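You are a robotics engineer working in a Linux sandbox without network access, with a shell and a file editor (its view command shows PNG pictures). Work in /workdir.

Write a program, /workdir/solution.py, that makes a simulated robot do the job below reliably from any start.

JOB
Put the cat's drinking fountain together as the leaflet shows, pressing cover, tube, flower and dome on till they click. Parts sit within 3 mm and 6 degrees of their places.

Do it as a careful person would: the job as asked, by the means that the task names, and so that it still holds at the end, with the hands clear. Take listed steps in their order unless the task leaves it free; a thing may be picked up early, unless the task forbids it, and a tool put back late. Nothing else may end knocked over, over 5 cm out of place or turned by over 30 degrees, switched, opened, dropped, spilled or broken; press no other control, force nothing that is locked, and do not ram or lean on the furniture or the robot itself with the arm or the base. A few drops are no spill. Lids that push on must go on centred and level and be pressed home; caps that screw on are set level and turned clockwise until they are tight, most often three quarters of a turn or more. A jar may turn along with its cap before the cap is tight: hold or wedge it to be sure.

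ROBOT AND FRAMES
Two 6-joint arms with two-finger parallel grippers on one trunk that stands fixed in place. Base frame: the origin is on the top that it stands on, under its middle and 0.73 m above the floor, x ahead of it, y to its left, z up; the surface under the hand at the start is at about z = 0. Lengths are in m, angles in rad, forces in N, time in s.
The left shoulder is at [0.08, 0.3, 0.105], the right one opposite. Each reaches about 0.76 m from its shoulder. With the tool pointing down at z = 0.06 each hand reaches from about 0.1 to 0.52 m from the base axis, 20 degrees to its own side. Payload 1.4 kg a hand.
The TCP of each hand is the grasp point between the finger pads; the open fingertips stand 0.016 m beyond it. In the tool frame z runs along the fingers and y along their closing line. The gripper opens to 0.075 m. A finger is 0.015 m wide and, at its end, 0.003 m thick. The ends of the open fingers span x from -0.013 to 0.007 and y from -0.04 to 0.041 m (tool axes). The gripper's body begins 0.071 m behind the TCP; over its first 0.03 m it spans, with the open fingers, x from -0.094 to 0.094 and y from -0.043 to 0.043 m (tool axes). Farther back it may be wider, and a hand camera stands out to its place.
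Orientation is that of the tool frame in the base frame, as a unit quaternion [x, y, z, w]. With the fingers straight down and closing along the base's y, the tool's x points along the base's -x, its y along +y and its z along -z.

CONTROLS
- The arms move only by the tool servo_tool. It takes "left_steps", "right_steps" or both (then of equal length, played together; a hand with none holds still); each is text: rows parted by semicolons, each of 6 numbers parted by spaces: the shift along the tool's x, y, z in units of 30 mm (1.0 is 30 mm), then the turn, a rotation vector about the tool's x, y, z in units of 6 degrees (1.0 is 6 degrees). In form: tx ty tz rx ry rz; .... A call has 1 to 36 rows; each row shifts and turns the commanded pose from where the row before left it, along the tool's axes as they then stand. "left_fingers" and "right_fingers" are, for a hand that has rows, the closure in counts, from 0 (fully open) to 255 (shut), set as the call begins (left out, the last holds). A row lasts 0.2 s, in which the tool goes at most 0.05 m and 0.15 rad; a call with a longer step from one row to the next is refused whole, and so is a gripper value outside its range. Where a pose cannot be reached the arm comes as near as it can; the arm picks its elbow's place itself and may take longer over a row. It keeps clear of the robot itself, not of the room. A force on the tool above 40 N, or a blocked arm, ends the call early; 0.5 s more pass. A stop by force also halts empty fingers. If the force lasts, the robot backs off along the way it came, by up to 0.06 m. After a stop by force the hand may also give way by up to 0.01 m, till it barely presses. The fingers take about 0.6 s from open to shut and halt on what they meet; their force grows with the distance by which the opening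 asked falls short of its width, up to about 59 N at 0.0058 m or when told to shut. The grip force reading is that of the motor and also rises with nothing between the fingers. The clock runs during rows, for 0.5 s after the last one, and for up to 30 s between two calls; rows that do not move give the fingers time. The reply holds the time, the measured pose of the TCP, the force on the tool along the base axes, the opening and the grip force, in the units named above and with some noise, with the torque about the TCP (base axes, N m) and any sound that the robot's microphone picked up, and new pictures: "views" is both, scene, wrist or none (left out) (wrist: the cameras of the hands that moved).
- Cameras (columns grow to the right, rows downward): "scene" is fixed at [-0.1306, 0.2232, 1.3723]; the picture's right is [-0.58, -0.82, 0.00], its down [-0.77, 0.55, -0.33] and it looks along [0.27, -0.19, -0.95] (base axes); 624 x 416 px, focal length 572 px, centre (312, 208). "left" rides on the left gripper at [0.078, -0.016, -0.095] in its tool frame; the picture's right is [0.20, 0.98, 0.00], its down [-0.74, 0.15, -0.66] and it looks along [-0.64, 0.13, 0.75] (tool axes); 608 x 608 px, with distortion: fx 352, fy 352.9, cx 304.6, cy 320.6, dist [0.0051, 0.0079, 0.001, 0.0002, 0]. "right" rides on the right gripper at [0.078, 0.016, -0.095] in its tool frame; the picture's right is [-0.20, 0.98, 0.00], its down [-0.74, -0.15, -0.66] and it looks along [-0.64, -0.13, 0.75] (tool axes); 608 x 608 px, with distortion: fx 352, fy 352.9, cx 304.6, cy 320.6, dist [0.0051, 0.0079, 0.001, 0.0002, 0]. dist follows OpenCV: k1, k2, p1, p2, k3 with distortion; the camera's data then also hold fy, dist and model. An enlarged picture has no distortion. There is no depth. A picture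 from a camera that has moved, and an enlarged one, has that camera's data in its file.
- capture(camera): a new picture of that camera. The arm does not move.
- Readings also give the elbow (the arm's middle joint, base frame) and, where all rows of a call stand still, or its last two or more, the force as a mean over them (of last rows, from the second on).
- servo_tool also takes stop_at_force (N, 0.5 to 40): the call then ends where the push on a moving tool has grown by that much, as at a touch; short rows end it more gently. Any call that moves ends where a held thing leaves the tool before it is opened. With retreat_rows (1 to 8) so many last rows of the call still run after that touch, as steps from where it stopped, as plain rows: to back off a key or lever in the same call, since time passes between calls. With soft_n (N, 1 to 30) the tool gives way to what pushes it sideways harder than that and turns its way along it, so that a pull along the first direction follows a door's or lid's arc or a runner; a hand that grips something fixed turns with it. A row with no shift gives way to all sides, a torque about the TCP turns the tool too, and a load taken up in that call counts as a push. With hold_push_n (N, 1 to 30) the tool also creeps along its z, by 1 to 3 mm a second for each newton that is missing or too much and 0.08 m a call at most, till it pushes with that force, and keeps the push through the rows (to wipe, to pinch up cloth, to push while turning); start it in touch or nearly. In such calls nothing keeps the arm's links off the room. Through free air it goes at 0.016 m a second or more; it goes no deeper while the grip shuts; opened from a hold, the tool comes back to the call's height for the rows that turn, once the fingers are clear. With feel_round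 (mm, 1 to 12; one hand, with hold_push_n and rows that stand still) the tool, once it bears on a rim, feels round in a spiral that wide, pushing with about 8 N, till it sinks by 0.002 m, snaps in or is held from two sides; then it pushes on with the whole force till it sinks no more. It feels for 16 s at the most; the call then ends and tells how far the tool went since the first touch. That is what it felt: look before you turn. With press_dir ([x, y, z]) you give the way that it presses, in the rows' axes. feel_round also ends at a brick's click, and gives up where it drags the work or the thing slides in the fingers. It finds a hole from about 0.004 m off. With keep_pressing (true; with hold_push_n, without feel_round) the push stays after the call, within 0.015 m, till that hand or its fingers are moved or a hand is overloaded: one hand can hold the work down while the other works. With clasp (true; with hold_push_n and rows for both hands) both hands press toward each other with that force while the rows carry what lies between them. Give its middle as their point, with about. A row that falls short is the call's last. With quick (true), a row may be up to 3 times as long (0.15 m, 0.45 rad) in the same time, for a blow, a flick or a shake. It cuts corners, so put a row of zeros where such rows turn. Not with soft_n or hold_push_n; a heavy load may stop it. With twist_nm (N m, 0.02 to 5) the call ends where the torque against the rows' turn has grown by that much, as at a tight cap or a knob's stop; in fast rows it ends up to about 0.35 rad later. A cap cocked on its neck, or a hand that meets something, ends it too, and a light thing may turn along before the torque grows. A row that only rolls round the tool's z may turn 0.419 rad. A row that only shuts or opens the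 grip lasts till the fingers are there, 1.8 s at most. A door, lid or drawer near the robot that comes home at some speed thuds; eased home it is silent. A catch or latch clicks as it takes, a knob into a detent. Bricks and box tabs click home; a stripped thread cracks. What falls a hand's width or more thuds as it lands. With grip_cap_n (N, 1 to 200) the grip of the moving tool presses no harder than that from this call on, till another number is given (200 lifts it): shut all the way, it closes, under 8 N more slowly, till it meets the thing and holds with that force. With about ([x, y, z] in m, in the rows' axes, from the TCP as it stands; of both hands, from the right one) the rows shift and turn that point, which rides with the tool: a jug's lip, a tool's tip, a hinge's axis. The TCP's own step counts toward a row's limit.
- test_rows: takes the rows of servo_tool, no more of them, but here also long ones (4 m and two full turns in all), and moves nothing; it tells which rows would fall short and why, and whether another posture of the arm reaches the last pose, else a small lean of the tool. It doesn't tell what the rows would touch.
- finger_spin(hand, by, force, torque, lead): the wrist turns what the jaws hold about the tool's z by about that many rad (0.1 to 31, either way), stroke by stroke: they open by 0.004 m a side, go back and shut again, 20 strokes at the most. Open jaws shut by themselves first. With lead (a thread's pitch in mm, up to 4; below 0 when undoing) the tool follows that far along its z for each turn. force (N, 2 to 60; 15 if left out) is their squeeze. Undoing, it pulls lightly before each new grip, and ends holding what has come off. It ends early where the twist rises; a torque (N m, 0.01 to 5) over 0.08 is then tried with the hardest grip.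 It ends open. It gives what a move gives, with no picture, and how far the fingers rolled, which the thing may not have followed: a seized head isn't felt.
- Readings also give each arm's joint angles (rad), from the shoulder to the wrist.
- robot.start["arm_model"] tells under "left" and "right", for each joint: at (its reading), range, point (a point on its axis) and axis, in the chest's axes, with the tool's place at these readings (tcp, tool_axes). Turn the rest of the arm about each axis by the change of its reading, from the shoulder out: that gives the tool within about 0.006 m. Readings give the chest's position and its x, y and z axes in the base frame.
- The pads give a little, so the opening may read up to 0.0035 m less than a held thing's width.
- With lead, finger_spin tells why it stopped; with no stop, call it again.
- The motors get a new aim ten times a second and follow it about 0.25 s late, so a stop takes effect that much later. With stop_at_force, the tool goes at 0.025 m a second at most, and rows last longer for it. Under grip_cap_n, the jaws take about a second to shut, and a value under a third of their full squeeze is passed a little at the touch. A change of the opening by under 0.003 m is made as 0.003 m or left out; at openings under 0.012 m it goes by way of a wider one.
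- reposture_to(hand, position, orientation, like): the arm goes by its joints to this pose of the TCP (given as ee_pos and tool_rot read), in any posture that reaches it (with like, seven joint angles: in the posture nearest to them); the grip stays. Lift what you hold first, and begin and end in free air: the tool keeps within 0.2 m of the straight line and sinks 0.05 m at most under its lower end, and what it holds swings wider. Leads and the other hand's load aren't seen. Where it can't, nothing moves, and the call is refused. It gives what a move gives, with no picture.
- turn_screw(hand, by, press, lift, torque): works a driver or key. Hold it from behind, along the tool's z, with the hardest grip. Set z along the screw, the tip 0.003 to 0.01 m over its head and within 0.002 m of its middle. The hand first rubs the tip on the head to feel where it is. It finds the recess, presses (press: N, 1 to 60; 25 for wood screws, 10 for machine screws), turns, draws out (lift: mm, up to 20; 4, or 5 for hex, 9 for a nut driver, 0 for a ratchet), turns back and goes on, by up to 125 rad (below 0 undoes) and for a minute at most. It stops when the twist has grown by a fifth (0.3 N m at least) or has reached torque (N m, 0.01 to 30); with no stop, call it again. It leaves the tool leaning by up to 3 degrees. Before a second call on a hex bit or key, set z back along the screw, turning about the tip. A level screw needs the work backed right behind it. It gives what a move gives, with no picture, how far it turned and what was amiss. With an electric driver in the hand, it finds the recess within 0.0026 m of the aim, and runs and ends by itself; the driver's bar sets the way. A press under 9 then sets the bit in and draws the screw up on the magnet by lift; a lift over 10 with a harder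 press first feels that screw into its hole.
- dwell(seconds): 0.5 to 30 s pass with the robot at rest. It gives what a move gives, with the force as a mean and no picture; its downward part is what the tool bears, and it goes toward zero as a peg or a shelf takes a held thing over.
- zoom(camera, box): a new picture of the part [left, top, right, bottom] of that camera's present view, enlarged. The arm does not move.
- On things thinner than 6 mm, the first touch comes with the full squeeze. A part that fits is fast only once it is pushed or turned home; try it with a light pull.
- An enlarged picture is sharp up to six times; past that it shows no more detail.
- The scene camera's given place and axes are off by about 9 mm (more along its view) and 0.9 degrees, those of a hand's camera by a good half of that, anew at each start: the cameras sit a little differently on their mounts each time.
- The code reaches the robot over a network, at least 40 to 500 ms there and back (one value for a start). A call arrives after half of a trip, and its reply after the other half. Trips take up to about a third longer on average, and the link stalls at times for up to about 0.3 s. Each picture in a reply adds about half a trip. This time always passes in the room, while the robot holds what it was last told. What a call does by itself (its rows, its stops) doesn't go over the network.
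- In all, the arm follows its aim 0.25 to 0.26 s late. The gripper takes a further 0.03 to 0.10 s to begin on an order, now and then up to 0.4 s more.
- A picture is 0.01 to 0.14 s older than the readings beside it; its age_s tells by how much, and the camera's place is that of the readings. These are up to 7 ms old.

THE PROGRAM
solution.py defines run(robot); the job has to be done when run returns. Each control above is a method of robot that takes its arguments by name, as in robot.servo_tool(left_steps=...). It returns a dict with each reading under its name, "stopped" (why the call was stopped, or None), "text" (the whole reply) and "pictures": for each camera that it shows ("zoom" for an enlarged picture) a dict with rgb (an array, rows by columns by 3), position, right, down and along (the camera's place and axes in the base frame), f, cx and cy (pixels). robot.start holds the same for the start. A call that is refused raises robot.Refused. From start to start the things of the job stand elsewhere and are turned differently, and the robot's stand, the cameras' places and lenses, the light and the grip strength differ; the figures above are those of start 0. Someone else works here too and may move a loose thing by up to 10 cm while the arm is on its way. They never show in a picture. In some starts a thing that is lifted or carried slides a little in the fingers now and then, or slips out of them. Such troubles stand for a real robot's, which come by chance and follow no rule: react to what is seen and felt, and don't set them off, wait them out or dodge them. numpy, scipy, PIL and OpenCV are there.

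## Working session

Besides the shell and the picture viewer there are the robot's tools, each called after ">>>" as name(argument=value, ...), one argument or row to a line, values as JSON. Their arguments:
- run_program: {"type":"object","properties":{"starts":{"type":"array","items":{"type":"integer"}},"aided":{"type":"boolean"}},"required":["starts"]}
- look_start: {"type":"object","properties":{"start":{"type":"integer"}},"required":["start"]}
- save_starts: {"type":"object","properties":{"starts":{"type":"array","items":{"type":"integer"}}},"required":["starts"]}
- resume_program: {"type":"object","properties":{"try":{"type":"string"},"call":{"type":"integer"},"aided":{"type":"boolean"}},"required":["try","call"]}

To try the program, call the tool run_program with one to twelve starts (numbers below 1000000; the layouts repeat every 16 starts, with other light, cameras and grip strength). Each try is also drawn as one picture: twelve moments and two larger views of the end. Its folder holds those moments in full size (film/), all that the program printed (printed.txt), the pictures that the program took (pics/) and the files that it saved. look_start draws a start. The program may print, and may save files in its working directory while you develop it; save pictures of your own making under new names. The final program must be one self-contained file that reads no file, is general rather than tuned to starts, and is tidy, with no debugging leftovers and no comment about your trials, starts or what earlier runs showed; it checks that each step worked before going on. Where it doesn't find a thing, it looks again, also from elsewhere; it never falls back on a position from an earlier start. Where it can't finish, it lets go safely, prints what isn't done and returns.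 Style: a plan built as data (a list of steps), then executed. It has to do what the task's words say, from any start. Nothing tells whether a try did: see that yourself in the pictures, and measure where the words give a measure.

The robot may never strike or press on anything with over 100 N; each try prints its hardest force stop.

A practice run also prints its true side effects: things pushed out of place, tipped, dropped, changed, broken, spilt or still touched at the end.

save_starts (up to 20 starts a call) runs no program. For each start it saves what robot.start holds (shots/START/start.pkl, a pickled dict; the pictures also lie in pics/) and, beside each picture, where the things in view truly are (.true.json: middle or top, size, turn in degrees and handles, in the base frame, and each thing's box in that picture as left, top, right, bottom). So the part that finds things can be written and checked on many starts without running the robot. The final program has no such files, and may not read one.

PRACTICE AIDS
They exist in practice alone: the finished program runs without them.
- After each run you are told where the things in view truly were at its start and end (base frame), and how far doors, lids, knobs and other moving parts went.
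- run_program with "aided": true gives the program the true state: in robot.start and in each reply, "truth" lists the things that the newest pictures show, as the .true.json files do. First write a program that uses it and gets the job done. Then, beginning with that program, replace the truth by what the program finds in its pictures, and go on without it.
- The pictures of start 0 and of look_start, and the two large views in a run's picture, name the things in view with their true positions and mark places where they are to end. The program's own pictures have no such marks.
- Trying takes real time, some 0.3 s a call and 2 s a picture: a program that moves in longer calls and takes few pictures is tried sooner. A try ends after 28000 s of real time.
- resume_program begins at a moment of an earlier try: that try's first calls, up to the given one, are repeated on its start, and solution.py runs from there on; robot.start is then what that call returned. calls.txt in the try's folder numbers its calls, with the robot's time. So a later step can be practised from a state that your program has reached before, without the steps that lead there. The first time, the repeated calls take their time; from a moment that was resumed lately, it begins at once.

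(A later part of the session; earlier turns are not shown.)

```bash
cd /workdir && cat src/15_parts.py src/20_view.py src/25_fit.py
```

```text
def spun(polygon, count, first=0.0):
    """Copies of a flat polygon, turned evenly about the origin."""
    return [np.array(polygon) @ turn(Z * (first + 2 * np.pi * k / count))[:2, :2].T
            for k in range(count)]


def bar(start, end, width):
    return [(start, -width / 2), (end, -width / 2), (end, width / 2), (start, width / 2)]


def arc(radius, least_x, count):
    return polar(radius, np.linspace(-1, 1, count) * np.arccos(least_x / radius))


PETAL = [(11, -4.5), (22, -10.5), (31, -9.5), (37, -4), (37, 4), (31, 9.5), (22, 10.5), (11, 4.5)]
FILTER_OFFSET = 37.0        # from the fountain's axis to the middle of a filter
HALF_RING = np.vstack([arc(70.5, 3.8, 25), arc(21.2, 3.8, 13)[::-1]]) - [FILTER_OFFSET, 0]

BOARD_TOP = 9 * MM

SHAPES = {
    "board": Shape(slabs=[(bar(-165, 165, 740), 0, 9)], fold=2),
    "holder": Shape([(5.3, 0), (13, 0), (13, 8), (6.3, 8), (5.3, 7)], faint=(0, 4)),
    "peg": Shape([(0, 0), (4.3, 0), (4.3, 12.5), (3.5, 14), (0, 14)], faint=(2,)),
    "basin": Shape([(0, 0), (89, 0), (90, 2), (90, 76), (85.8, 76), (85, 61.7), (78.7, 61.7),
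                    (78, 13), (74.5, 9), (26.2, 8.5), (26.2, 14.5), (22.2, 14.5), (22.2, 8.5), (0, 8.5)],
                   faint=(2, 7, 8)),
    "pump": Shape([(0, 0), (21, 1.4), (21, 26), (12.5, 26), (12.5, 29), (10.2, 29), (10.2, 26),
                   (7.1, 26), (5.55, 24.5), (5.55, 11), (0, 11)], faint=(7, 9)),
    "impeller": Shape([(0, 0), (4.3, 0), (5.15, 0.9), (5.15, 13.7), (9, 13.7), (9, 15.2), (3, 15.2), (3, 24.3),
                       (0, 24.3)], faint=(2, 3, 6),
                      slabs=[(vane, 15.2, 24.3) for vane in spun(bar(3, 8.85, 1.2), 6)], fold=6),
    "cover": Shape([(0, 0), (16.5, 0), (16.5, 13), (15.5, 14), (5, 14), (5, 22.5), (4, 24),
                    (2.9, 24), (0, 24)], faint=(5,)),
    "foam ring": Shape([(23, 0), (29, 0), (29, 19), (21.6, 19), (21.6, 1.4)], faint=(0,)),
    "tube": Shape([(5, 0), (8, 0), (8, 58), (5, 58)], either_end=True),
    "dish": Shape([(9.4, 0), (74, 0), (74, 12), (83.5, 12), (83.5, 14), (73, 14), (72, 3.5),
                   (19, 3.5), (19, 25), (9.4, 25)],
                  slabs=[(wall, 3.5, 12) for wall in spun(bar(19, 72, 3), 2, 90 * DEG)], fold=2),
    "filter": Shape(slabs=[(HALF_RING, 0, 6), (bar(6, 10, 23.5), 6, 20)], fold=1),
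    "plate": Shape([(9.25, 7), (82, 7), (82, 0), (84, 0), (84, 7), (90, 7), (90, 10), (17, 10),
                    (17, 24), (9.25, 24)]),
    "flower": Shape([(5, 0), (12, 0), (12, 26), (5, 26)],
                    slabs=[(petal, 9.3, 11.3) for petal in spun(PETAL, 6)], fold=6),
    "dome": Shape([(0, 0), (16, 0), (16, 9), (15.4, 10.8), (12.8, 13.6), (7, 17), (0, 18)],
                  faint=(2, 4, 5)),
}

# ---------------------------------------------------------------- pictures and model fitting

class Camera:
    """A pinhole camera at a pose, with the bodies that stand in its way."""

    def __init__(self, picture):
        self.f = float(picture["f"])
        self.centre = np.array([picture["cx"], picture["cy"]]) - 0.5
        self.size = np.array(np.shape(picture["rgb"])[1::-1])
        self.pose, self.blockers = np.eye(4), []

    @property
    def eye(self):
        return self.pose[:3, 3]

    def project(self, points):
        local = (points - self.eye) @ self.pose[:3, :3]
        return self.centre + self.f * local[..., :2] / np.maximum(local[..., 2:], 0.01)

    def rays(self, pixels):
        flat = (np.asarray(pixels) - self.centre) / self.f
        return np.concatenate([flat, np.ones_like(flat[..., :1])], -1) @ self.pose[:3, :3].T

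    def contains(self, pixels, margin=4):
        return np.all((pixels > margin) & (pixels < self.size - 1 - margin), -1)

    def hidden(self, points, others=()):
        hidden = ~self.contains(self.project(points))
        for shape, pose in [*others, *self.blockers]:
            back = inverse(pose)
            hidden[~hidden] = shape.hides(carry(back, points[~hidden]), carry(back, self.eye))
        return hidden

    def visible_edges(self, shape, pose, others=()):
        """The edge points and tangents of a shape, in its own frame, that are in plain view."""
        points, tangents = shape.edges(carry(inverse(pose), self.eye))
        seen = ~self.hidden(carry(pose, points), [(shape, pose), *others])
        return points[seen], tangents[seen]

    def share_seen(self, shape, pose, others):
        """How much of what a shape turns toward the camera is not hidden by anything else."""
        points = shape.edges(carry(inverse(pose), self.eye))[0]
        points = points[::len(points) // 90 + 1]
        points = carry(pose, points[~shape.hides(points, carry(inverse(pose), self.eye))])
        return np.mean(~self.hidden(points, [other for other in others if other[0] is not shape]))

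    def edge_normals(self, points, tangents):
        along = self.project(points + tangents * 1e-4) - self.project(points)
        return unit(along[..., ::-1] * [-1, 1])


class View(Camera):
    """One picture, and the edges that it shows."""
    BINS = 8

    def __init__(self, picture):
        super().__init__(picture)
        self.rgb = np.asarray(picture["rgb"], np.uint8)
        if "dist" in picture:
            lens, ideal = np.eye(3), np.diag([self.f, self.f, 1.0])
            lens[0, 0], lens[1, 1] = self.f, picture.get("fy", self.f)
            lens[:2, 2] = ideal[:2, 2] = self.centre
            maps = cv2.initUndistortRectifyMap(lens, np.asarray(picture["dist"], float), None,
                                               ideal, tuple(map(int, self.size)), cv2.CV_32FC1)
            self.rgb = cv2.remap(self.rgb, *maps, cv2.INTER_CUBIC, borderMode=cv2.BORDER_REPLICATE)
        self._find_edges(0.8 if "dist" in picture else 1.2)

    def _find_edges(self, blur):
        image = cv2.GaussianBlur(self.rgb.astype(np.float32), (0, 0), blur)
        grey = image.mean(2)
        layers = np.dstack([grey, 0.5 * (image[..., 0] - image[..., 2])])
        gx, gy = (cv2.Scharr(layers, cv2.CV_32F, *d, scale=1 / 32) for d in ((1, 0), (0, 1)))
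        xx, yy, xy = (gx * gx).sum(2), (gy * gy).sum(2), (gx * gy).sum(2)
        strength = np.sqrt(xx + yy)
        heading = 0.5 * np.arctan2(2 * xy, xx - yy)
        relative = strength / np.sqrt(cv2.GaussianBlur(grey, (0, 0), 3) + 10)
        level = 100 * relative / (np.percentile(relative[grey < 250], 30) + 0.002)
        level = np.minimum(level, 30000)
        found = cv2.Canny((level * np.cos(heading)).astype(np.int16),
                          (level * np.sin(heading)).astype(np.int16), 330, 600, L2gradient=True)
        found[:3], found[-3:], found[:, :3], found[:, -3:] = 0, 0, 0, 0
        rows, columns = np.nonzero(found)
        self.headings = heading[rows, columns]
        normals = polar(1, self.headings)
        pixels = np.c_[columns, rows].astype(np.float32)
        before, low, middle, high, after = (sample(strength, pixels + k * normals)
                                            for k in (-2.7 * blur, -1, 0, 1, 2.7 * blur))
        peak = np.clip(0.5 * (high - low) / np.maximum(2 * middle - low - high, 1e-6), -0.7, 0.7)
        crisp = np.minimum(before, after) < 0.42 * middle
        self.edge_points = (pixels + peak[:, None] * normals)[crisp]
        self.headings = self.headings[crisp]
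        self.edge_tree = cKDTree(np.c_[self.edge_points, polar(3, 2 * self.headings)])

    @cached_property
    def gaps(self):
        """For each direction, every pixel's distance to the next edge that runs that way."""
        gaps = np.empty((self.BINS, *self.size[::-1]), np.float32)
        for k in range(self.BINS):
            alike = np.cos(2 * (self.headings - k * np.pi / self.BINS)) > np.cos(48 * DEG)
            empty = np.ones(self.size[::-1], np.uint8)
            columns, rows = np.round(self.edge_points[alike]).astype(int).T
            empty[rows, columns] = 0
            gaps[k] = cv2.distanceTransform(empty, cv2.DIST_L2, 3)
        return gaps

    @cached_property
    def free(self):
        """For each pixel: 0 where the hand hides the room, rising to 1 well inside the rest."""
        columns, rows = (np.arange(0, size, 8) + 3.5 for size in self.size)
        pixels = np.stack(np.meshgrid(columns, rows), -1).reshape(-1, 2)
        seen = ~self.hidden(self.eye + 0.3 * self.rays(pixels)).reshape(len(rows), len(columns))
        inside = cv2.distanceTransform(seen.astype(np.uint8), cv2.DIST_L2, 3)
        return cv2.resize(np.clip(inside / 4 - 0.3, 0, 1), tuple(map(int, self.size))) ** 3

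    def match(self, points, tangents):
        """For edge points in the room: the offset (px) to the nearest like edge in the picture,
        the distance to it, and how the offset changes as the point moves."""
        pixels, normals = self.project(points), self.edge_normals(points, tangents)
        headings = np.arctan2(normals[:, 1], normals[:, 0])
        _, nearest = self.edge_tree.query(np.c_[pixels, polar(3, 2 * headings)])
        apart = self.edge_points[nearest] - pixels
        offsets = np.sum(apart * normals, 1)
        aside = np.abs(apart[:, 0] * normals[:, 1] - apart[:, 1] * normals[:, 0])
        distance = np.hypot(offsets, np.maximum(aside - 1.5, 0))
        distance[np.cos(2 * (self.headings[nearest] - headings)) < 0.6] += 50
        depth = (points - self.eye) @ self.pose[:3, 2]
        slope = np.c_[self.f * normals, -np.sum((pixels - self.centre) * normals, 1)]
        return offsets, distance, slope / depth[:, None] @ self.pose[:3, :3].T


def sample(image, pixels):
    """Interpolated values of an image at the given (column, row) places."""
    count = len(pixels)
    padded = np.resize(np.asarray(pixels, np.float32), (count // 1000 + 1, 1000, 2))
    values = cv2.remap(image, padded, None, cv2.INTER_LINEAR, borderMode=cv2.BORDER_REPLICATE)
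    return values.reshape(-1, *image.shape[2:])[:count]


@dataclass
class Fit:
    pose: np.ndarray
    support: float          # the share of the expected edges that the pictures show
    count: int              # how many edge points were expected in view
    doubt: np.ndarray       # covariance of the pose


def doubt_of(shift, tilt, spin=0.0, axes=np.eye(3), pivot=(0, 0, 0)):
    """The covariance of a pose: it may shift along the room's axes, and tilt and spin about
    its own, round a point of its own."""
    spreads = np.r_[np.broadcast_to(shift, 3), np.broadcast_to(tilt, 2), spin] + 2e-5
    effect = np.eye(6)
    effect[:3, 3:], effect[3:, 3:] = np.cross(axes @ pivot, axes.T).T, axes
    return effect @ np.diag(spreads ** 2) @ effect.T


def doubt_along(axes, shifts, turns, lever=(0, 0, 0)):
    """The covariance of a pose that may shift along the given axes, and turn about them round
    a point at the end of the lever."""
    effect = np.kron(np.eye(2), axes)
    effect[:3, 3:] = np.cross(lever, axes.T).T
    return effect @ np.diag(np.r_[shifts, turns] ** 2) @ effect.T


def root(matrix):
    """The symmetric square root of a covariance or of its inverse."""
    values, vectors = np.linalg.eigh(matrix)
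    return vectors * np.sqrt(np.maximum(values, 0)) @ vectors.T


def grain(view, pose):
    """How many pixels a model's edge may be off: one, or more where the picture is very fine."""
    return max(1.0, 0.13 * MM * view.f / np.linalg.norm(pose[:3, 3] - view.eye))


def edge_terms(view, points, tangents, pose):
    """Offsets and distances of model edges from the picture's, in grains; their slopes by the
    pose; and how much each point counts, which is less where its edge is seen end on."""
    placed, tangents = carry(pose, points), tangents @ pose[:3, :3].T
    offsets, distance, slope = (term / grain(view, pose) for term in view.match(placed, tangents))
    counts = 1 - np.sum(tangents * unit(placed - view.eye), 1) ** 2
    return offsets, distance, np.c_[slope, np.cross(placed - pose[:3, 3], slope)], counts


def refine(views, shape, pose, prior, doubt, others=(), reach=5.0):
    """Pulls the model's edges onto the nearest edges of the pictures."""
    belief = np.linalg.inv(doubt)
    for k, width in enumerate(np.r_[np.geomspace(reach, 1.5, 7), 1.5, 1.5]):
        if k % 4 == 0:
            edges = [view.visible_edges(shape, pose, others) for view in views]
            if sum(len(points) for points, _ in edges) < 12:
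                return Fit(pose, 0.0, 0, doubt)
        terms = [edge_terms(view, *seen, pose) for view, seen in zip(views, edges) if len(seen[0])]
        offsets, distance, slope, counts = map(np.concatenate, zip(*terms))
        weights = counts * np.maximum(1 - (distance / width) ** 2, 0) ** 2
        weights *= min(1, 60 / (weights.sum() + 1)) / (0.3 * width) ** 2
        knowledge = belief + slope.T @ (slope * weights[:, None])
        pull = slope.T @ (weights * offsets) + belief @ between(pose, prior)
        pose = nudged(pose, np.linalg.solve(knowledge, pull))
    support = np.sum(counts * np.exp(-0.5 * distance ** 2)) / (counts.sum() + 5)
    return Fit(pose, float(support), counts.sum(), np.linalg.inv(knowledge))


def search(view, shape, prior, doubt, others=(), keep=4, draws=1200):
    """Likely poses within the doubt round the prior, found by a swarm of trial poses."""
    random = np.random.default_rng(0)
    points, tangents = view.visible_edges(shape, prior, others)
    if len(points) < 12:
        return []
    _, _, slope, counts = edge_terms(view, points, tangents, prior)
    chosen = np.argsort(random.exponential(size=len(counts)) / (counts + 1e-6))[:130]
    points, tangents, slope = points[chosen], tangents[chosen], slope[chosen]
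    sensitivity, belief = slope.T @ slope / len(points), np.linalg.inv(doubt)
    normals = view.edge_normals(carry(prior, points), tangents @ prior[:3, :3].T)
    bins = np.round(np.arctan2(normals[:, 1], normals[:, 0]) / np.pi * View.BINS).astype(int) % View.BINS
    arms, pixel = points @ prior[:3, :3].T, grain(view, prior)
    steps = random.standard_normal((draws, 6)) @ root(doubt)
    widest = np.clip(np.sqrt(np.trace(sensitivity @ doubt)) / 3, 2.5, 14)
    for width in np.geomspace(widest, 1.8, 5):
        turns = Rotation.from_rotvec(steps[:, 3:]).as_matrix()
        pixels = view.project(arms @ turns.transpose(0, 2, 1) + (prior[:3, 3] + steps[:, :3])[:, None])
        columns, rows = np.moveaxis(np.clip(pixels + 0.5, 0, view.size - 1).astype(int), -1, 0)
        scores = np.mean(np.exp(-0.5 * (view.gaps[bins, rows, columns] / width / pixel) ** 2), 1)
        scores -= 0.004 * np.sum(steps @ belief * steps, 1)
        best = steps[np.argsort(-scores)[:draws // 12]]
        jitter = root(np.linalg.inv(sensitivity / (0.4 * width) ** 2 + 4 * belief))
        steps = np.repeat(best, 12, 0)
        steps = np.vstack([best, steps + random.standard_normal(steps.shape) @ jitter])
    found = []
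    for step in best:
        if all((step - other) @ sensitivity @ (step - other) > 2.5 ** 2 for other in found):
            found.append(step)
    return [nudged(prior, step) for step in found[:keep]]


def locate(views, shape, prior, doubt, others=(), keep=4):
    """The best fit of a shape within the doubt round the prior; the first view leads."""
    starts = search(views[0], shape, prior, doubt, others, keep) or [prior]
    fits = [refine(views, shape, start, prior, doubt, others) for start in starts]
    belief = np.linalg.inv(doubt)

    def merit(fit):
        step = between(prior, fit.pose)
        return fit.support - 0.004 * step @ belief @ step
    return max(fits, key=merit)


def fuse(prior, doubt, fits):
    """The pose that agrees best with several independent fits."""
    weights = [np.linalg.inv(fit.doubt) for fit in fits]
    knowledge = np.linalg.inv(doubt) + sum(weights)
    pull = sum(weight @ between(prior, fit.pose) for weight, fit in zip(weights, fits))
    return Fit(nudged(prior, np.linalg.solve(knowledge, pull)),
               np.mean([fit.support for fit in fits]), np.mean([fit.count for fit in fits]),
               np.linalg.inv(knowledge))
```

```bash
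cd /workdir && cat src/30_arm.py src/40_find.py
```

```text
# ---------------------------------------------------------------- the arms

class Mishap(Exception):
    """Something did not go as it should; the step may be tried again."""


class Linkage:
    """The geometry of one arm; works on many postures at once."""

    def __init__(self, rest, limits, points, axes, tool):
        self.rest, self.limits, self.points, self.axes, self.tool = rest, limits, points, axes, tool
        self.crosses = np.cross(np.eye(3), axes[:, None])

    def bent(self, errors):
        """The same arm with offsets on its six joints, a lean of its base (two angles) and a
        shift of the tool in the posture of rest."""
        lean = frame(rotation=turn([*errors[6:8], 0]))
        lean[:3, 3] = self.tool[:3, 3] - carry(lean, self.pose(self.rest + errors[:6])[:3, 3])
        lean[:3, 3] += errors[8:11]
        return Linkage(self.rest - errors[:6], self.limits, carry(lean, self.points),
                       self.axes @ lean[:3, :3].T, lean @ self.tool)

    def chain(self, postures):
        """The tool's poses, and a point and the direction of each joint's axis."""
        turned = (postures - self.rest)[..., None, None]
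        moves = np.zeros((*postures.shape, 4, 4)) + np.eye(4)
        moves[..., :3, :3] += (np.sin(turned) * self.crosses
                               + (1 - np.cos(turned)) * (self.crosses @ self.crosses))
        moves[..., :3, 3] = self.points - (moves[..., :3, :3] @ self.points[..., None])[..., 0]
        for joint in range(1, 6):
            moves[..., joint, :, :] = moves[..., joint - 1, :, :] @ moves[..., joint, :, :]
        points = (moves[..., :3, :3] @ self.points[..., None])[..., 0] + moves[..., :3, 3]
        axes = (moves[..., :3, :3] @ self.axes[..., None])[..., 0]
        return moves[..., 5, :, :] @ self.tool, points, axes

    def pose(self, postures):
        return self.chain(postures)[0]

    def solve(self, goals, seeds=None):
        """Postures for the given tool poses, and for each whether it is in reach."""
        goals = np.reshape(goals, (-1, 4, 4))
        postures = self.guess(goals) if seeds is None else np.zeros((len(goals), 6)) + seeds
        low, high = self.limits[:, 0] + JOINT_MARGIN, self.limits[:, 1] - JOINT_MARGIN
        weights = np.array([1, 1, 1, 0.2, 0.2, 0.2])
        todo = np.arange(len(goals))
        for _ in range(25):
            tools, points, axes = self.chain(postures[todo])
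            turns = turn_vector(goals[todo, :3, :3] @ tools[:, :3, :3].transpose(0, 2, 1))
            errors = np.c_[goals[todo, :3, 3] - tools[:, :3, 3], turns] * weights
            slopes = np.dstack([np.cross(axes, tools[:, None, :3, 3] - points), axes]) * weights
            steps = np.linalg.solve(slopes @ slopes.transpose(0, 2, 1) + 2e-5 * np.eye(6),
                                    slopes @ errors[..., None])[..., 0]
            postures[todo] += steps / np.maximum(1, np.abs(steps).max(1, keepdims=True) / 0.5)
            todo = todo[np.linalg.norm(errors, axis=1) > 5e-5]
            if not len(todo):
                break
        reached = np.all((postures > low) & (postures < high), 1)
        reached[todo] = False
        return postures, reached

    def guess(self, goals):
        """Postures that face the goals, with the wrist rolled about right."""
        wrist = carry(inverse(self.tool), self.points[4] + self.axes[4]
                      * ((self.points[5] - self.points[4]) @ self.axes[4]))
        outward = (goals[:, :3, :3] @ wrist + goals[:, :3, 3] - self.points[0]) * [1, 1, 0]
        left = np.cross(Z, outward)
        roll = np.arctan2(-np.sum(goals[:, :3, 0] * left, 1), np.sum(goals[:, :3, 1] * left, 1))
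        postures = np.tile(self.rest, (len(goals), 1))
        postures[:, 0] = np.arctan2(outward[:, 1], outward[:, 0]) * np.sign(self.axes[0, 2])
        postures[:, 5] = roll * np.sign(self.axes[5, 2])
        return postures


JOINT_MARGIN = 0.03
FRICTION = np.array([5, 8, 7, 6, 6, 7]) * 1e-3      # how far each joint trails its command
SHAKE = 0.016 * (-0.75) ** np.arange(7)             # a dying wiggle that frees the joints
FULL_GAP = 0.075
ARM_RADIUS = 0.045

# One finger, in tool axes, with y counted outward from its gripping face.
FINGER_TIP = [(7, 0, 16), (-5, 0, 16), (7, 3, 14), (-5, 3, 14),
              (7, 0, -13), (7, 8, -13), (-30, 0, -13), (-30, 6, -13)]
FINGER_ROOT = [(7, 0, -13), (7, 8, -13), (-30, 0, -13), (-30, 6, -13),
               (7, 0, -71), (7, 28, -60), (-90, 0, -66), (-90, 10, -66), (-90, 10, -71)]
FINGER_OUTLINE = [[(7.05, 3.12, 13.1), (7.02, 7.39, -10.8)], [(7.27, 8.48, -14.8), (7.26, 22, -47)],
                  [(5, 0, 15), (-4, 0, 14.9)], [(-8.19, -0.48, 10.15), (-51.54, 2.36, -37.4)]]
PALM = box((-94, 8), (-48, 48), (-105, -69))
WRIST = box((-82, -6), (-38, 38), (-215, -105))
CAMERA = box((8, 100), (-40, 40), (-125, -71))


def both_fingers(points, gap):
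    return [(np.array(points) + [0, gap / 2 / MM, 0]) * [1, side, 1] for side in (-1, 1)]


@lru_cache(None)
def hand_blocks(gap_mm):
    fingers = [Block(corners) for piece in (FINGER_TIP, FINGER_ROOT)
               for corners in both_fingers(piece, gap_mm * MM)]
    return [*fingers, PALM, WRIST, CAMERA]


@lru_cache(None)
def hand_skin(gap_mm):
    return np.vstack([block.skin((3 if k < 2 else 8) * MM)
                      for k, block in enumerate(hand_blocks(gap_mm))])


class Arm:
    """One arm with its gripper and camera. Poses are true ones, as far as they are known."""

    def __init__(self, robot, name):
        self.robot, self.name = robot, name
        model = robot.start["arm_model"][name]
        self.joints = np.linalg.norm(model["axis"], axis=1) > 0.5
        rest, limits, points, axes = (np.array(model[key])[self.joints]
                                      for key in ("at", "range", "point", "axis"))
        chest = np.array(robot.start["chest position"])
        tool = frame(model["tcp"] + chest, upright(np.transpose(model["tool_axes"])))
        self.told = self.true = Linkage(rest, limits, points + chest, unit(axes), tool)
        self.side = np.sign(points[0, 1])
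        self.mount_error = self.finger_mount = np.eye(4)
        self.held = self.hold = self.grip = None    # the thing in the fingers, how, and at what pose
        self.read(robot.start)
        self.lens = robot.start["pictures"][name]
        self.mount = inverse(self.reading) @ camera_pose(self.lens)
        self.other = None
        self.aim = self.reading             # where the present command would bring the reading

    def read(self, reply):
        value = lambda key: np.array(reply[f"{self.name}_{key}"])
        self.reading = frame(value("ee_pos"), Rotation.from_quat(value("tool_rot")).as_matrix())
        self.posture = value("joint angles")[self.joints]
        self.gap = float(value("finger_gap"))
        self.force = value("contact_force")

    def corrected(self, posture, reading, linkage=None):
        return (linkage or self.true).pose(posture) @ inverse(self.told.pose(posture)) @ reading

    @property
    def tool(self):
        return self.corrected(self.posture, self.reading)

    @property
    def blocks(self):
        return hand_blocks(round(self.gap / MM))

    def posture_at(self, heading, radius, height, pitch, roll):
        """The posture that holds the tool so, seen from the arm's base; angles in degrees,
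        counted toward the other arm."""
        facing = turn(-self.side * heading * DEG * Z)
        rotation = facing @ turn(-pitch * DEG * Y) @ turn(-self.side * roll * DEG * Z) @ turn(np.pi * Y)
        position = self.told.points[0] * [1, 1, 0] + facing @ [radius, 0, height]
        postures, reached = self.told.solve(frame(position, rotation))
        return postures[0] if reached[0] else None

    def rows(self, postures, pace):
        """The rows that lead from the present aim through the postures, and the pose after each."""
        rows, poses, here = [], [], self.aim
        for pose in self.told.pose(np.array(postures)):
            step = between(here, pose)
            count = int(max(np.linalg.norm(step[:3]) / pace, np.linalg.norm(step[3:]) / 0.14)) + 1
            for _ in range(count):
                rows.append((step.reshape(2, 3) / count @ here[:3, :3] / [[0.03], [6 * DEG]]).ravel())
                here = nudged(here, step / count)
                poses.append(here)
        return rows, poses

    def steps(self, rows):
        text = "; ".join(" ".join(f"{value:.4f}" for value in row) for row in rows)
        return {f"{self.name}_steps": text}

    def send(self, rows, **options):
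        reply = self.robot.servo_tool(**self.steps(rows), **options)
        for arm in self, self.other:
            arm.read(reply)
        for arm in self, self.other:
            if arm.held and arm.gap < min(arm.hold.width / 2, arm.hold.width - 3) * MM:
                arm.aim = arm.reading
                thing = arm.let_go()
                thing.lose()
                raise Mishap(f"the {thing.kind} has slipped out of the fingers")
        return reply

    def let_go(self):
        """Notes that the held thing now stands by itself."""
        thing, self.held = self.held, None
        thing.pose = self.tool @ self.grip
        return thing

    def follow(self, postures, pace=0.04, tested=False):
        """Moves through the postures; if tested, only as far as the robot says that it can."""
        rows, poses = self.rows(postures, pace)
        for first in range(0, len(rows), 36):
            batch = rows[first:first + 36]
            if tested and "every row" not in self.robot.test_rows(**self.steps(batch))["text"]:
                raise Mishap(f"the {self.name} arm cannot go that way")
            reply = self.send(batch)
            self.aim = poses[first + len(batch) - 1]
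            if reply["stopped"] or np.linalg.norm(between(self.aim, self.reading)[:3]) > 0.025:
                self.aim = self.reading
                raise Mishap(f"the {self.name} arm's move ended early: {reply['stopped']}")

    def line(self, goal, start=None):
        """Postures along the straight line to a tool pose."""
        start = self.tool if start is None else start
        step = between(start, goal)
        count = int(max(np.linalg.norm(step[:3]) / 0.012, np.linalg.norm(step[3:]) / 0.08)) + 1
        poses = [nudged(start, step * (k + 1) / count) for k in range(count)]
        postures, reached = self.true.solve(poses, self.posture)
        if not reached[-1]:
            raise Mishap(f"the {self.name} arm cannot reach where it should go")
        return postures

    def glide(self, goal):
        """A short straight move, with the command leading each joint by its friction."""
        postures = self.line(goal)
        lead = FRICTION * np.tanh((postures - self.posture) / 0.004)
        self.follow([*(postures + lead), postures[-1] + lead[-1]])

    def settle(self, goal, within=1.0 * MM):
        """Brings the tool to rest at a pose in free air nearby."""
        for _ in range(5):
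            postures = self.line(goal)
            self.follow([*postures, *(postures[-1] + SHAKE[:, None]), postures[-1]])
            miss = between(self.tool, goal)
            self.aim = blend(self.aim, self.reading, 0.8)
            if np.linalg.norm(miss * [1, 1, 0.4, 0.05, 0.05, 0.02]) < within:
                return

    def reach(self, goal, within=1.0 * MM):
        """Glides to a pose close to things, and makes up for what it is left short."""
        self.glide(goal)
        for _ in range(3):
            miss = between(self.tool, goal)
            if np.linalg.norm(miss[:3]) < within:
                return
            self.nudge(miss * 0.8)

    def nudge(self, step, **options):
        """Moves the command by a step, without regard to where the tool is."""
        rows, poses = self.rows([self.told.solve(nudged(self.aim, step), self.posture)[0][0]] * 2, 0.01)
        self.aim = poses[-1]
        return self.send(rows, **options)

    def set_fingers(self, gap, squeeze=200):
        closure = int(np.clip(255 * (1 - gap / FULL_GAP), 0, 255))
        return self.send(np.zeros((4 if gap else 7, 6)), grip_cap_n=squeeze,
                         **{f"{self.name}_fingers": closure})

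    def camera(self, tool):
        """The hand's camera, if the tool stood at this pose."""
        camera = Camera(self.lens)
        camera.pose = tool @ self.mount_error @ self.mount
        camera.blockers = [(block, tool) for block in self.blocks[:5]] + self.other.bodies()
        return camera

    def bodies(self):
        """The hand and what it holds, as they stand."""
        tool = self.tool
        load = [(self.held.shape, tool @ self.grip)] if self.held else []
        return [(block, tool) for block in self.blocks] + load

    def bones(self, postures):
        """Points along the middle of the upper arm and the forearm."""
        joints = self.true.chain(postures)[1]
        shares = np.linspace(0, 1, 9)[:, None]
        return np.concatenate([joints[..., k, None, :] * (1 - shares) + joints[..., k + 1, None, :] * shares
                               for k in (1, 2)] + [joints[..., 4:5, :]], -2)

    def cloud(self):
        """Points all over the arm and what it holds."""
        ball = unit(np.random.default_rng(0).standard_normal((60, 3))) * ARM_RADIUS
        load = [carry(self.grip, self.held.shape.skin)] if self.held else []
        return np.vstack([carry(self.tool, np.vstack([hand_skin(round(self.gap / MM)), *load])),
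                          (self.bones(self.posture)[:, None] + ball).reshape(-1, 3)])

    @cached_property
    def lookouts(self):
        """A large stock of postures in which the camera looks down at the table."""
        low, high = self.told.limits.T + [[0.08], [-0.08]]
        low, high = np.maximum(low, [-2.2, -1.1, 0.3, 0, 1, -2]), np.minimum(high, [2.2, 1.6, 2.6, 2, 2.1, 2])
        postures = np.random.default_rng(0).uniform(low, high, (150000, 6))
        tools = self.told.pose(postures)
        radius = np.linalg.norm(tools[:, :2, 3] - self.told.points[0, :2], axis=1)
        useful = ((tools[:, 2, 3] > 0.07) & (tools[:, 2, 3] < 0.3) & (tools[:, 2, 2] < -0.55)
                  & (radius > 0.17) & (radius < 0.48) & (tools[:, 0, 3] > 0.02)
                  & (tools[:, 0, 3] < 0.44) & (np.abs(tools[:, 1, 3]) < 0.38))
        return postures[useful]

    def look(self, points=None):
        """A picture: the whole view, or enlarged to show the given points of the room."""
        if points is None:
            return self.view_of(self.robot.capture(camera=self.name)["pictures"][self.name])
        camera = self.camera(self.tool)
        pixels, size = camera.project(points), camera.size
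        low, high = np.clip(pixels.min(0), 0, size), np.clip(pixels.max(0), 0, size)
        side = int(np.clip((high - low).max() + 16, size.min() / 5, size.min()))
        corner = np.clip((low + high - side) / 2, 0, size - side).astype(int)
        reply = self.robot.zoom(camera=self.name, box=[*corner.tolist(), *(corner + side).tolist()])
        return self.view_of(reply["pictures"]["zoom"])

    def view_of(self, picture):
        view = View(picture)
        view.arm, view.posture, view.reading, view.blocks = self, self.posture, self.reading, self.blocks
        view.mount = inverse(self.reading) @ camera_pose(picture)
        view.strangers = self.other.bodies()
        self.place_view(view)
        return view

    def place_view(self, view):
        tool = self.corrected(view.posture, view.reading)
        view.pose = tool @ self.mount_error @ view.mount
        view.blockers = [(block, tool) for block in view.blocks[:5]] + view.strangers

    def measure_mount(self):
        """Finds how the camera sits on the hand from where its own open fingers show."""
        outline = Shape(marks=[line for piece in FINGER_OUTLINE for line in both_fingers(piece, self.gap)],
                        fold=1)
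        views = [self.look(), self.look(carry(self.tool, outline.corners))]
        for view in views:
            view.blockers = []
        doubt = doubt_of(4 * MM, 0.4 * DEG, 0.4 * DEG)
        fit = locate(views, outline, self.tool, doubt)
        self.mount_error = self.finger_mount = inverse(fit.pose) @ self.tool @ self.mount_error
        return fit.support


def upright(matrix):
    return Rotation.from_matrix(matrix).as_matrix()


def camera_pose(picture):
    return frame(picture["position"], upright(np.c_[picture["right"], picture["down"], picture["along"]]))


# ---------------------------------------------------------------- finding things

class TopView:
    """The pictures merged into one map of logarithmic colour at a given height."""
    CELL = 2 * MM
    LOW, HIGH = np.array([-0.06, -0.5]), np.array([0.64, 0.5])

    def __init__(self, views, level):
        self.level = level
        xs, ys = (np.arange(low, high, self.CELL) for low, high in zip(self.LOW, self.HIGH))
        points = np.stack(np.meshgrid(xs, ys, [level], indexing="ij"), -1).reshape(-1, 3)
        total, weight = np.zeros((len(points), 3)), np.zeros(len(points))
        self.best = np.zeros(len(points), int)
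        best_weight = np.zeros(len(points))
        for index, view in enumerate(views):
            pixels = view.project(points)
            near = np.flatnonzero(view.contains(pixels))
            rays = view.eye - points[near]
            quality = (rays[:, 2] / np.sum(rays ** 2, 1) ** 1.25) ** 5 * sample(view.free, pixels[near])
            near, quality = near[quality > 0], quality[quality > 0]
            colour = np.log(sample(cv2.blur(view.rgb, (2, 2)), pixels[near]) + 6.0)
            shared = weight[near] > 0.05 * quality
            if shared.sum() > 200:
                known = total[near[shared]] / weight[near[shared], None]
                good = np.minimum(quality, weight[near])[shared]
                colour += np.median((known - colour[shared])[good > np.median(good)], 0)
            total[near] += colour * quality[:, None]
            weight[near] += quality
            self.best[near[quality > best_weight[near]]] = index
            best_weight[near] = np.maximum(best_weight[near], quality)
        self.seen = (weight > 0).reshape(len(xs), len(ys))
        self.colour = (total / np.maximum(weight, 1e-30)[:, None]).reshape(len(xs), len(ys), 3)

    def oddness(self, radius):
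        """How much each cell stands out, leaving aside shadows and lines along the table."""
        length, odd = int(2.5 * radius / self.CELL) * 2 + 1, []
        for size in (length, 1, 1), (1, length, 1):
            apart = self.colour - median_filter(self.colour, size)
            shade = np.minimum(apart.mean(2, keepdims=True), 0)
            odd.append(np.linalg.norm(apart - 0.6 * shade, axis=2))
        return np.minimum(np.minimum(*odd), 0.5)

    def candidates(self, kind, taken, count):
        """The most likely places of a thing, away from the cells marked as taken: for each
        its score and, for every way that the thing can lie, its best pose there."""
        def total(image, mask):
            return cv2.filter2D(image, -1, mask, borderType=cv2.BORDER_CONSTANT)

        seen = self.seen * (1 - cv2.dilate(taken, np.ones((7, 7))))
        tint = LOOKS[kind].tint
        feature = (self.colour @ tint if tint else self.oddness(SHAPES[kind].radius)).astype(np.float32) * seen
        scores, (leans, poses, masks) = [], footprints(kind)
        for pair in masks:
            cover = [total(seen, mask) + 1e-3 for mask in pair]
            means = [total(feature, mask) / share for mask, share in zip(pair, cover)]
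            spread = sum(total(feature ** 2, mask) / share - mean ** 2
                         for mask, share, mean in zip(pair, cover, means))
            score = (means[0] - means[1]) / (np.sqrt(np.maximum(spread, 0) + 0.03) if tint else 0.12)
            scores.append(score * np.minimum(1, cover[0] ** 2 * 1.4) * np.minimum(1, cover[1] * 1.6))
        scores = np.array(scores)
        score = scores.max(0)
        peaks = np.argwhere((score == cv2.dilate(score, np.ones((9, 9)))) & (score > 0.25))
        found = []
        for i, j in peaks[np.argsort(-score[tuple(peaks.T)])[:count]]:
            place = [*(self.LOW + np.array([i, j]) * self.CELL), 0]
            best = [np.argmax(scores[:, i, j] + 99 * (leans == lean)) for lean in LOOKS[kind].leans]
            found.append((score[i, j], [shifted(poses[k], place) for k in best]))
        return found

    def covered(self, points, large):
        """The cells of the map that lie under the given points or off the table."""
        cells = np.zeros(self.seen.shape, np.float32)
        places = np.round((points[:, :2] - self.LOW) / self.CELL).astype(int)
        cells[tuple(np.clip(places, 0, np.array(cells.shape) - 1).T)] = 1
        cells[:25], cells[:, :30], cells[:, -12:] = 1, 1, 1
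        cells[-(20 if large else 65):] = 1
        return cv2.morphologyEx(cells, cv2.MORPH_CLOSE, np.ones((5, 5)))


@dataclass
class Looks:
    tint: tuple             # the mix of logarithmic red, green and blue in which it stands out
    leans: tuple = (0,)     # the angles from upright at which it can rest, the likeliest first


BRIGHT, DARK = (0, 0, 1), (0, -1, 0)
LOOKS = {
    "board": Looks((-1, 0, 1)),
    "basin": Looks((-2.5, 5, -2.5)),
    "plate": Looks(BRIGHT),
    "dish": Looks(BRIGHT),
    "filter": Looks((0, -1.5, 0)),
    "foam ring": Looks((-0.6, -0.6, 1.2), (0, 90)),
    "pump": Looks(DARK, (0, 90, 180)),
    "dome": Looks((0, 1, -1), (0, 180)),
    "flower": Looks((), (0, 180)),
    "tube": Looks(BRIGHT, (90, 0)),
    "cover": Looks((), (0, 90, 180)),
    "impeller": Looks((), (0, 180, 90)),
}


@lru_cache(None)
def footprints(kind):
    """For each way that a thing can lie: its lean, its pose, and masks of its inside and of
    its surroundings."""
    shape, leans, poses, masks = SHAPES[kind], [], [], []
    for lean in LOOKS[kind].leans:
        fold = shape.fold if lean in (0, 180) else 1
        spins = np.arange(0, 360 / fold, 15) if fold and kind not in ("board", "dish") else [0]
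        for spin in spins:
            pose = frame(rotation=turn(spin * DEG * Z) @ turn(lean * DEG * Y) @ turn(30 * DEG * Z * (lean == 90)))
            skin = carry(pose, shape.skin)
            pose[:3, 3] = -(skin.min(0) + skin.max(0)) / 2 * [1, 1, 0] - skin.min(0) * Z
            cells = np.round(carry(pose, shape.skin)[:, :2] / TopView.CELL).astype(int)
            half = np.abs(cells).max(0) + 8
            mask = np.zeros(2 * half + 1, np.uint8)
            mask[tuple((cells + half).T)] = 1
            mask = cv2.morphologyEx(mask, cv2.MORPH_CLOSE, np.ones((3, 3)))
            apart = cv2.distanceTransform(1 - mask, cv2.DIST_L2, 3)
            inner, outer = cv2.erode(mask, np.ones((2, 2))), (apart > 1.5) & (apart < 6)
            leans.append(lean)
            poses.append(pose)
            masks.append([(part / part.sum()).astype(np.float32) for part in (inner, outer)])
    return np.array(leans), poses, masks


def best_views(views, shape, pose, count, others=()):
    """The views that show most of a thing, and from close by."""
    points = carry(pose, shape.corners[::3])
    merits = [np.mean(~view.hidden(points, others)) ** 3 * view.f / np.linalg.norm(view.eye - pose[:3, 3])
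              for view in views]
    return [views[k] for k in np.argsort(merits)[::-1][:count] if merits[k] > 0.25 * max(merits) > 0]


def spin_doubt(shape):
    return 0.0 if shape.fold == 0 else 8 * DEG


def fix_spin(view, shape, pose, others=()):
    """The pose turned about its own axis so that its edges suit the picture best."""
    if shape.fold < 2:
        return pose
    poses = [pose @ frame(rotation=turn(spin * DEG * Z)) for spin in np.arange(0, 360 / shape.fold, 4)]
    edges = [view.visible_edges(shape, option, others) for option in poses]
    return poses[int(np.argmax([np.sum(np.exp(-edge_terms(view, *seen, option)[1] ** 2 / 8))
                                if len(seen[0]) else 0 for seen, option in zip(edges, poses)]))]


def calibrate(arms, sightings):
    """Fits the errors of both arms to what they saw of things that stand level.

    sightings: for each thing its shape, the height that it stands at, and (view, fit) pairs."""
    spreads = np.r_[np.array([0.5, 0.8, 1.4, 3.5, 1.7, 2, 0.3, 1.1]) * DEG,
                    [1.2 * MM] * 3, [1.2 * MM] * 3, [0.2 * DEG] * 3]
    views = list({view for _, _, pairs in sightings for view, _ in pairs})
    starts = [frame([*pairs[0][1].pose[:2, 3], level], swing(pairs[0][1].pose[:3, 2], Z)
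                    @ pairs[0][1].pose[:3, :3]) for _, level, pairs in sightings]
    terms = []
    for index, (shape, _, pairs) in enumerate(sightings):
        for view, fit in pairs:
            doubt = fit.doubt + doubt_of(0.7 * MM, 0.2 * DEG, 0.2 * DEG if shape.fold else 10)
            terms.append((index, view, inverse(view.pose) @ fit.pose,
                          root(np.linalg.inv(doubt))))

    def unpack(values):
        errors = dict(zip(arms, values[:34].reshape(2, -1) * spreads))
        return ({arm: arm.told.bent(errors[arm]) for arm in arms},
                {arm: nudged(arm.finger_mount, errors[arm][11:]) for arm in arms})

    def misfit(values):
        linkages, mounts = unpack(values)
        cameras = {view: view.arm.corrected(view.posture, view.reading, linkages[view.arm])
                   @ mounts[view.arm] @ view.mount for view in views}
        steps = values[34:].reshape(-1, 4) * [30 * MM, 30 * MM, 0.7 * MM, 10 * DEG]
        poses = [nudged(start, np.r_[step[:3], 0, 0, step[3]]) for start, step in zip(starts, steps)]
        return np.concatenate([values] + [weight @ between(cameras[view] @ seen, poses[index])
                                          for index, view, seen, weight in terms])

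    result = least_squares(misfit, np.zeros(34 + 4 * len(sightings)), loss="soft_l1", f_scale=2,
                           max_nfev=12)
    for arm, linkage, mount in zip(arms, *(part.values() for part in unpack(result.x))):
        arm.true, arm.mount_error = linkage, mount
```

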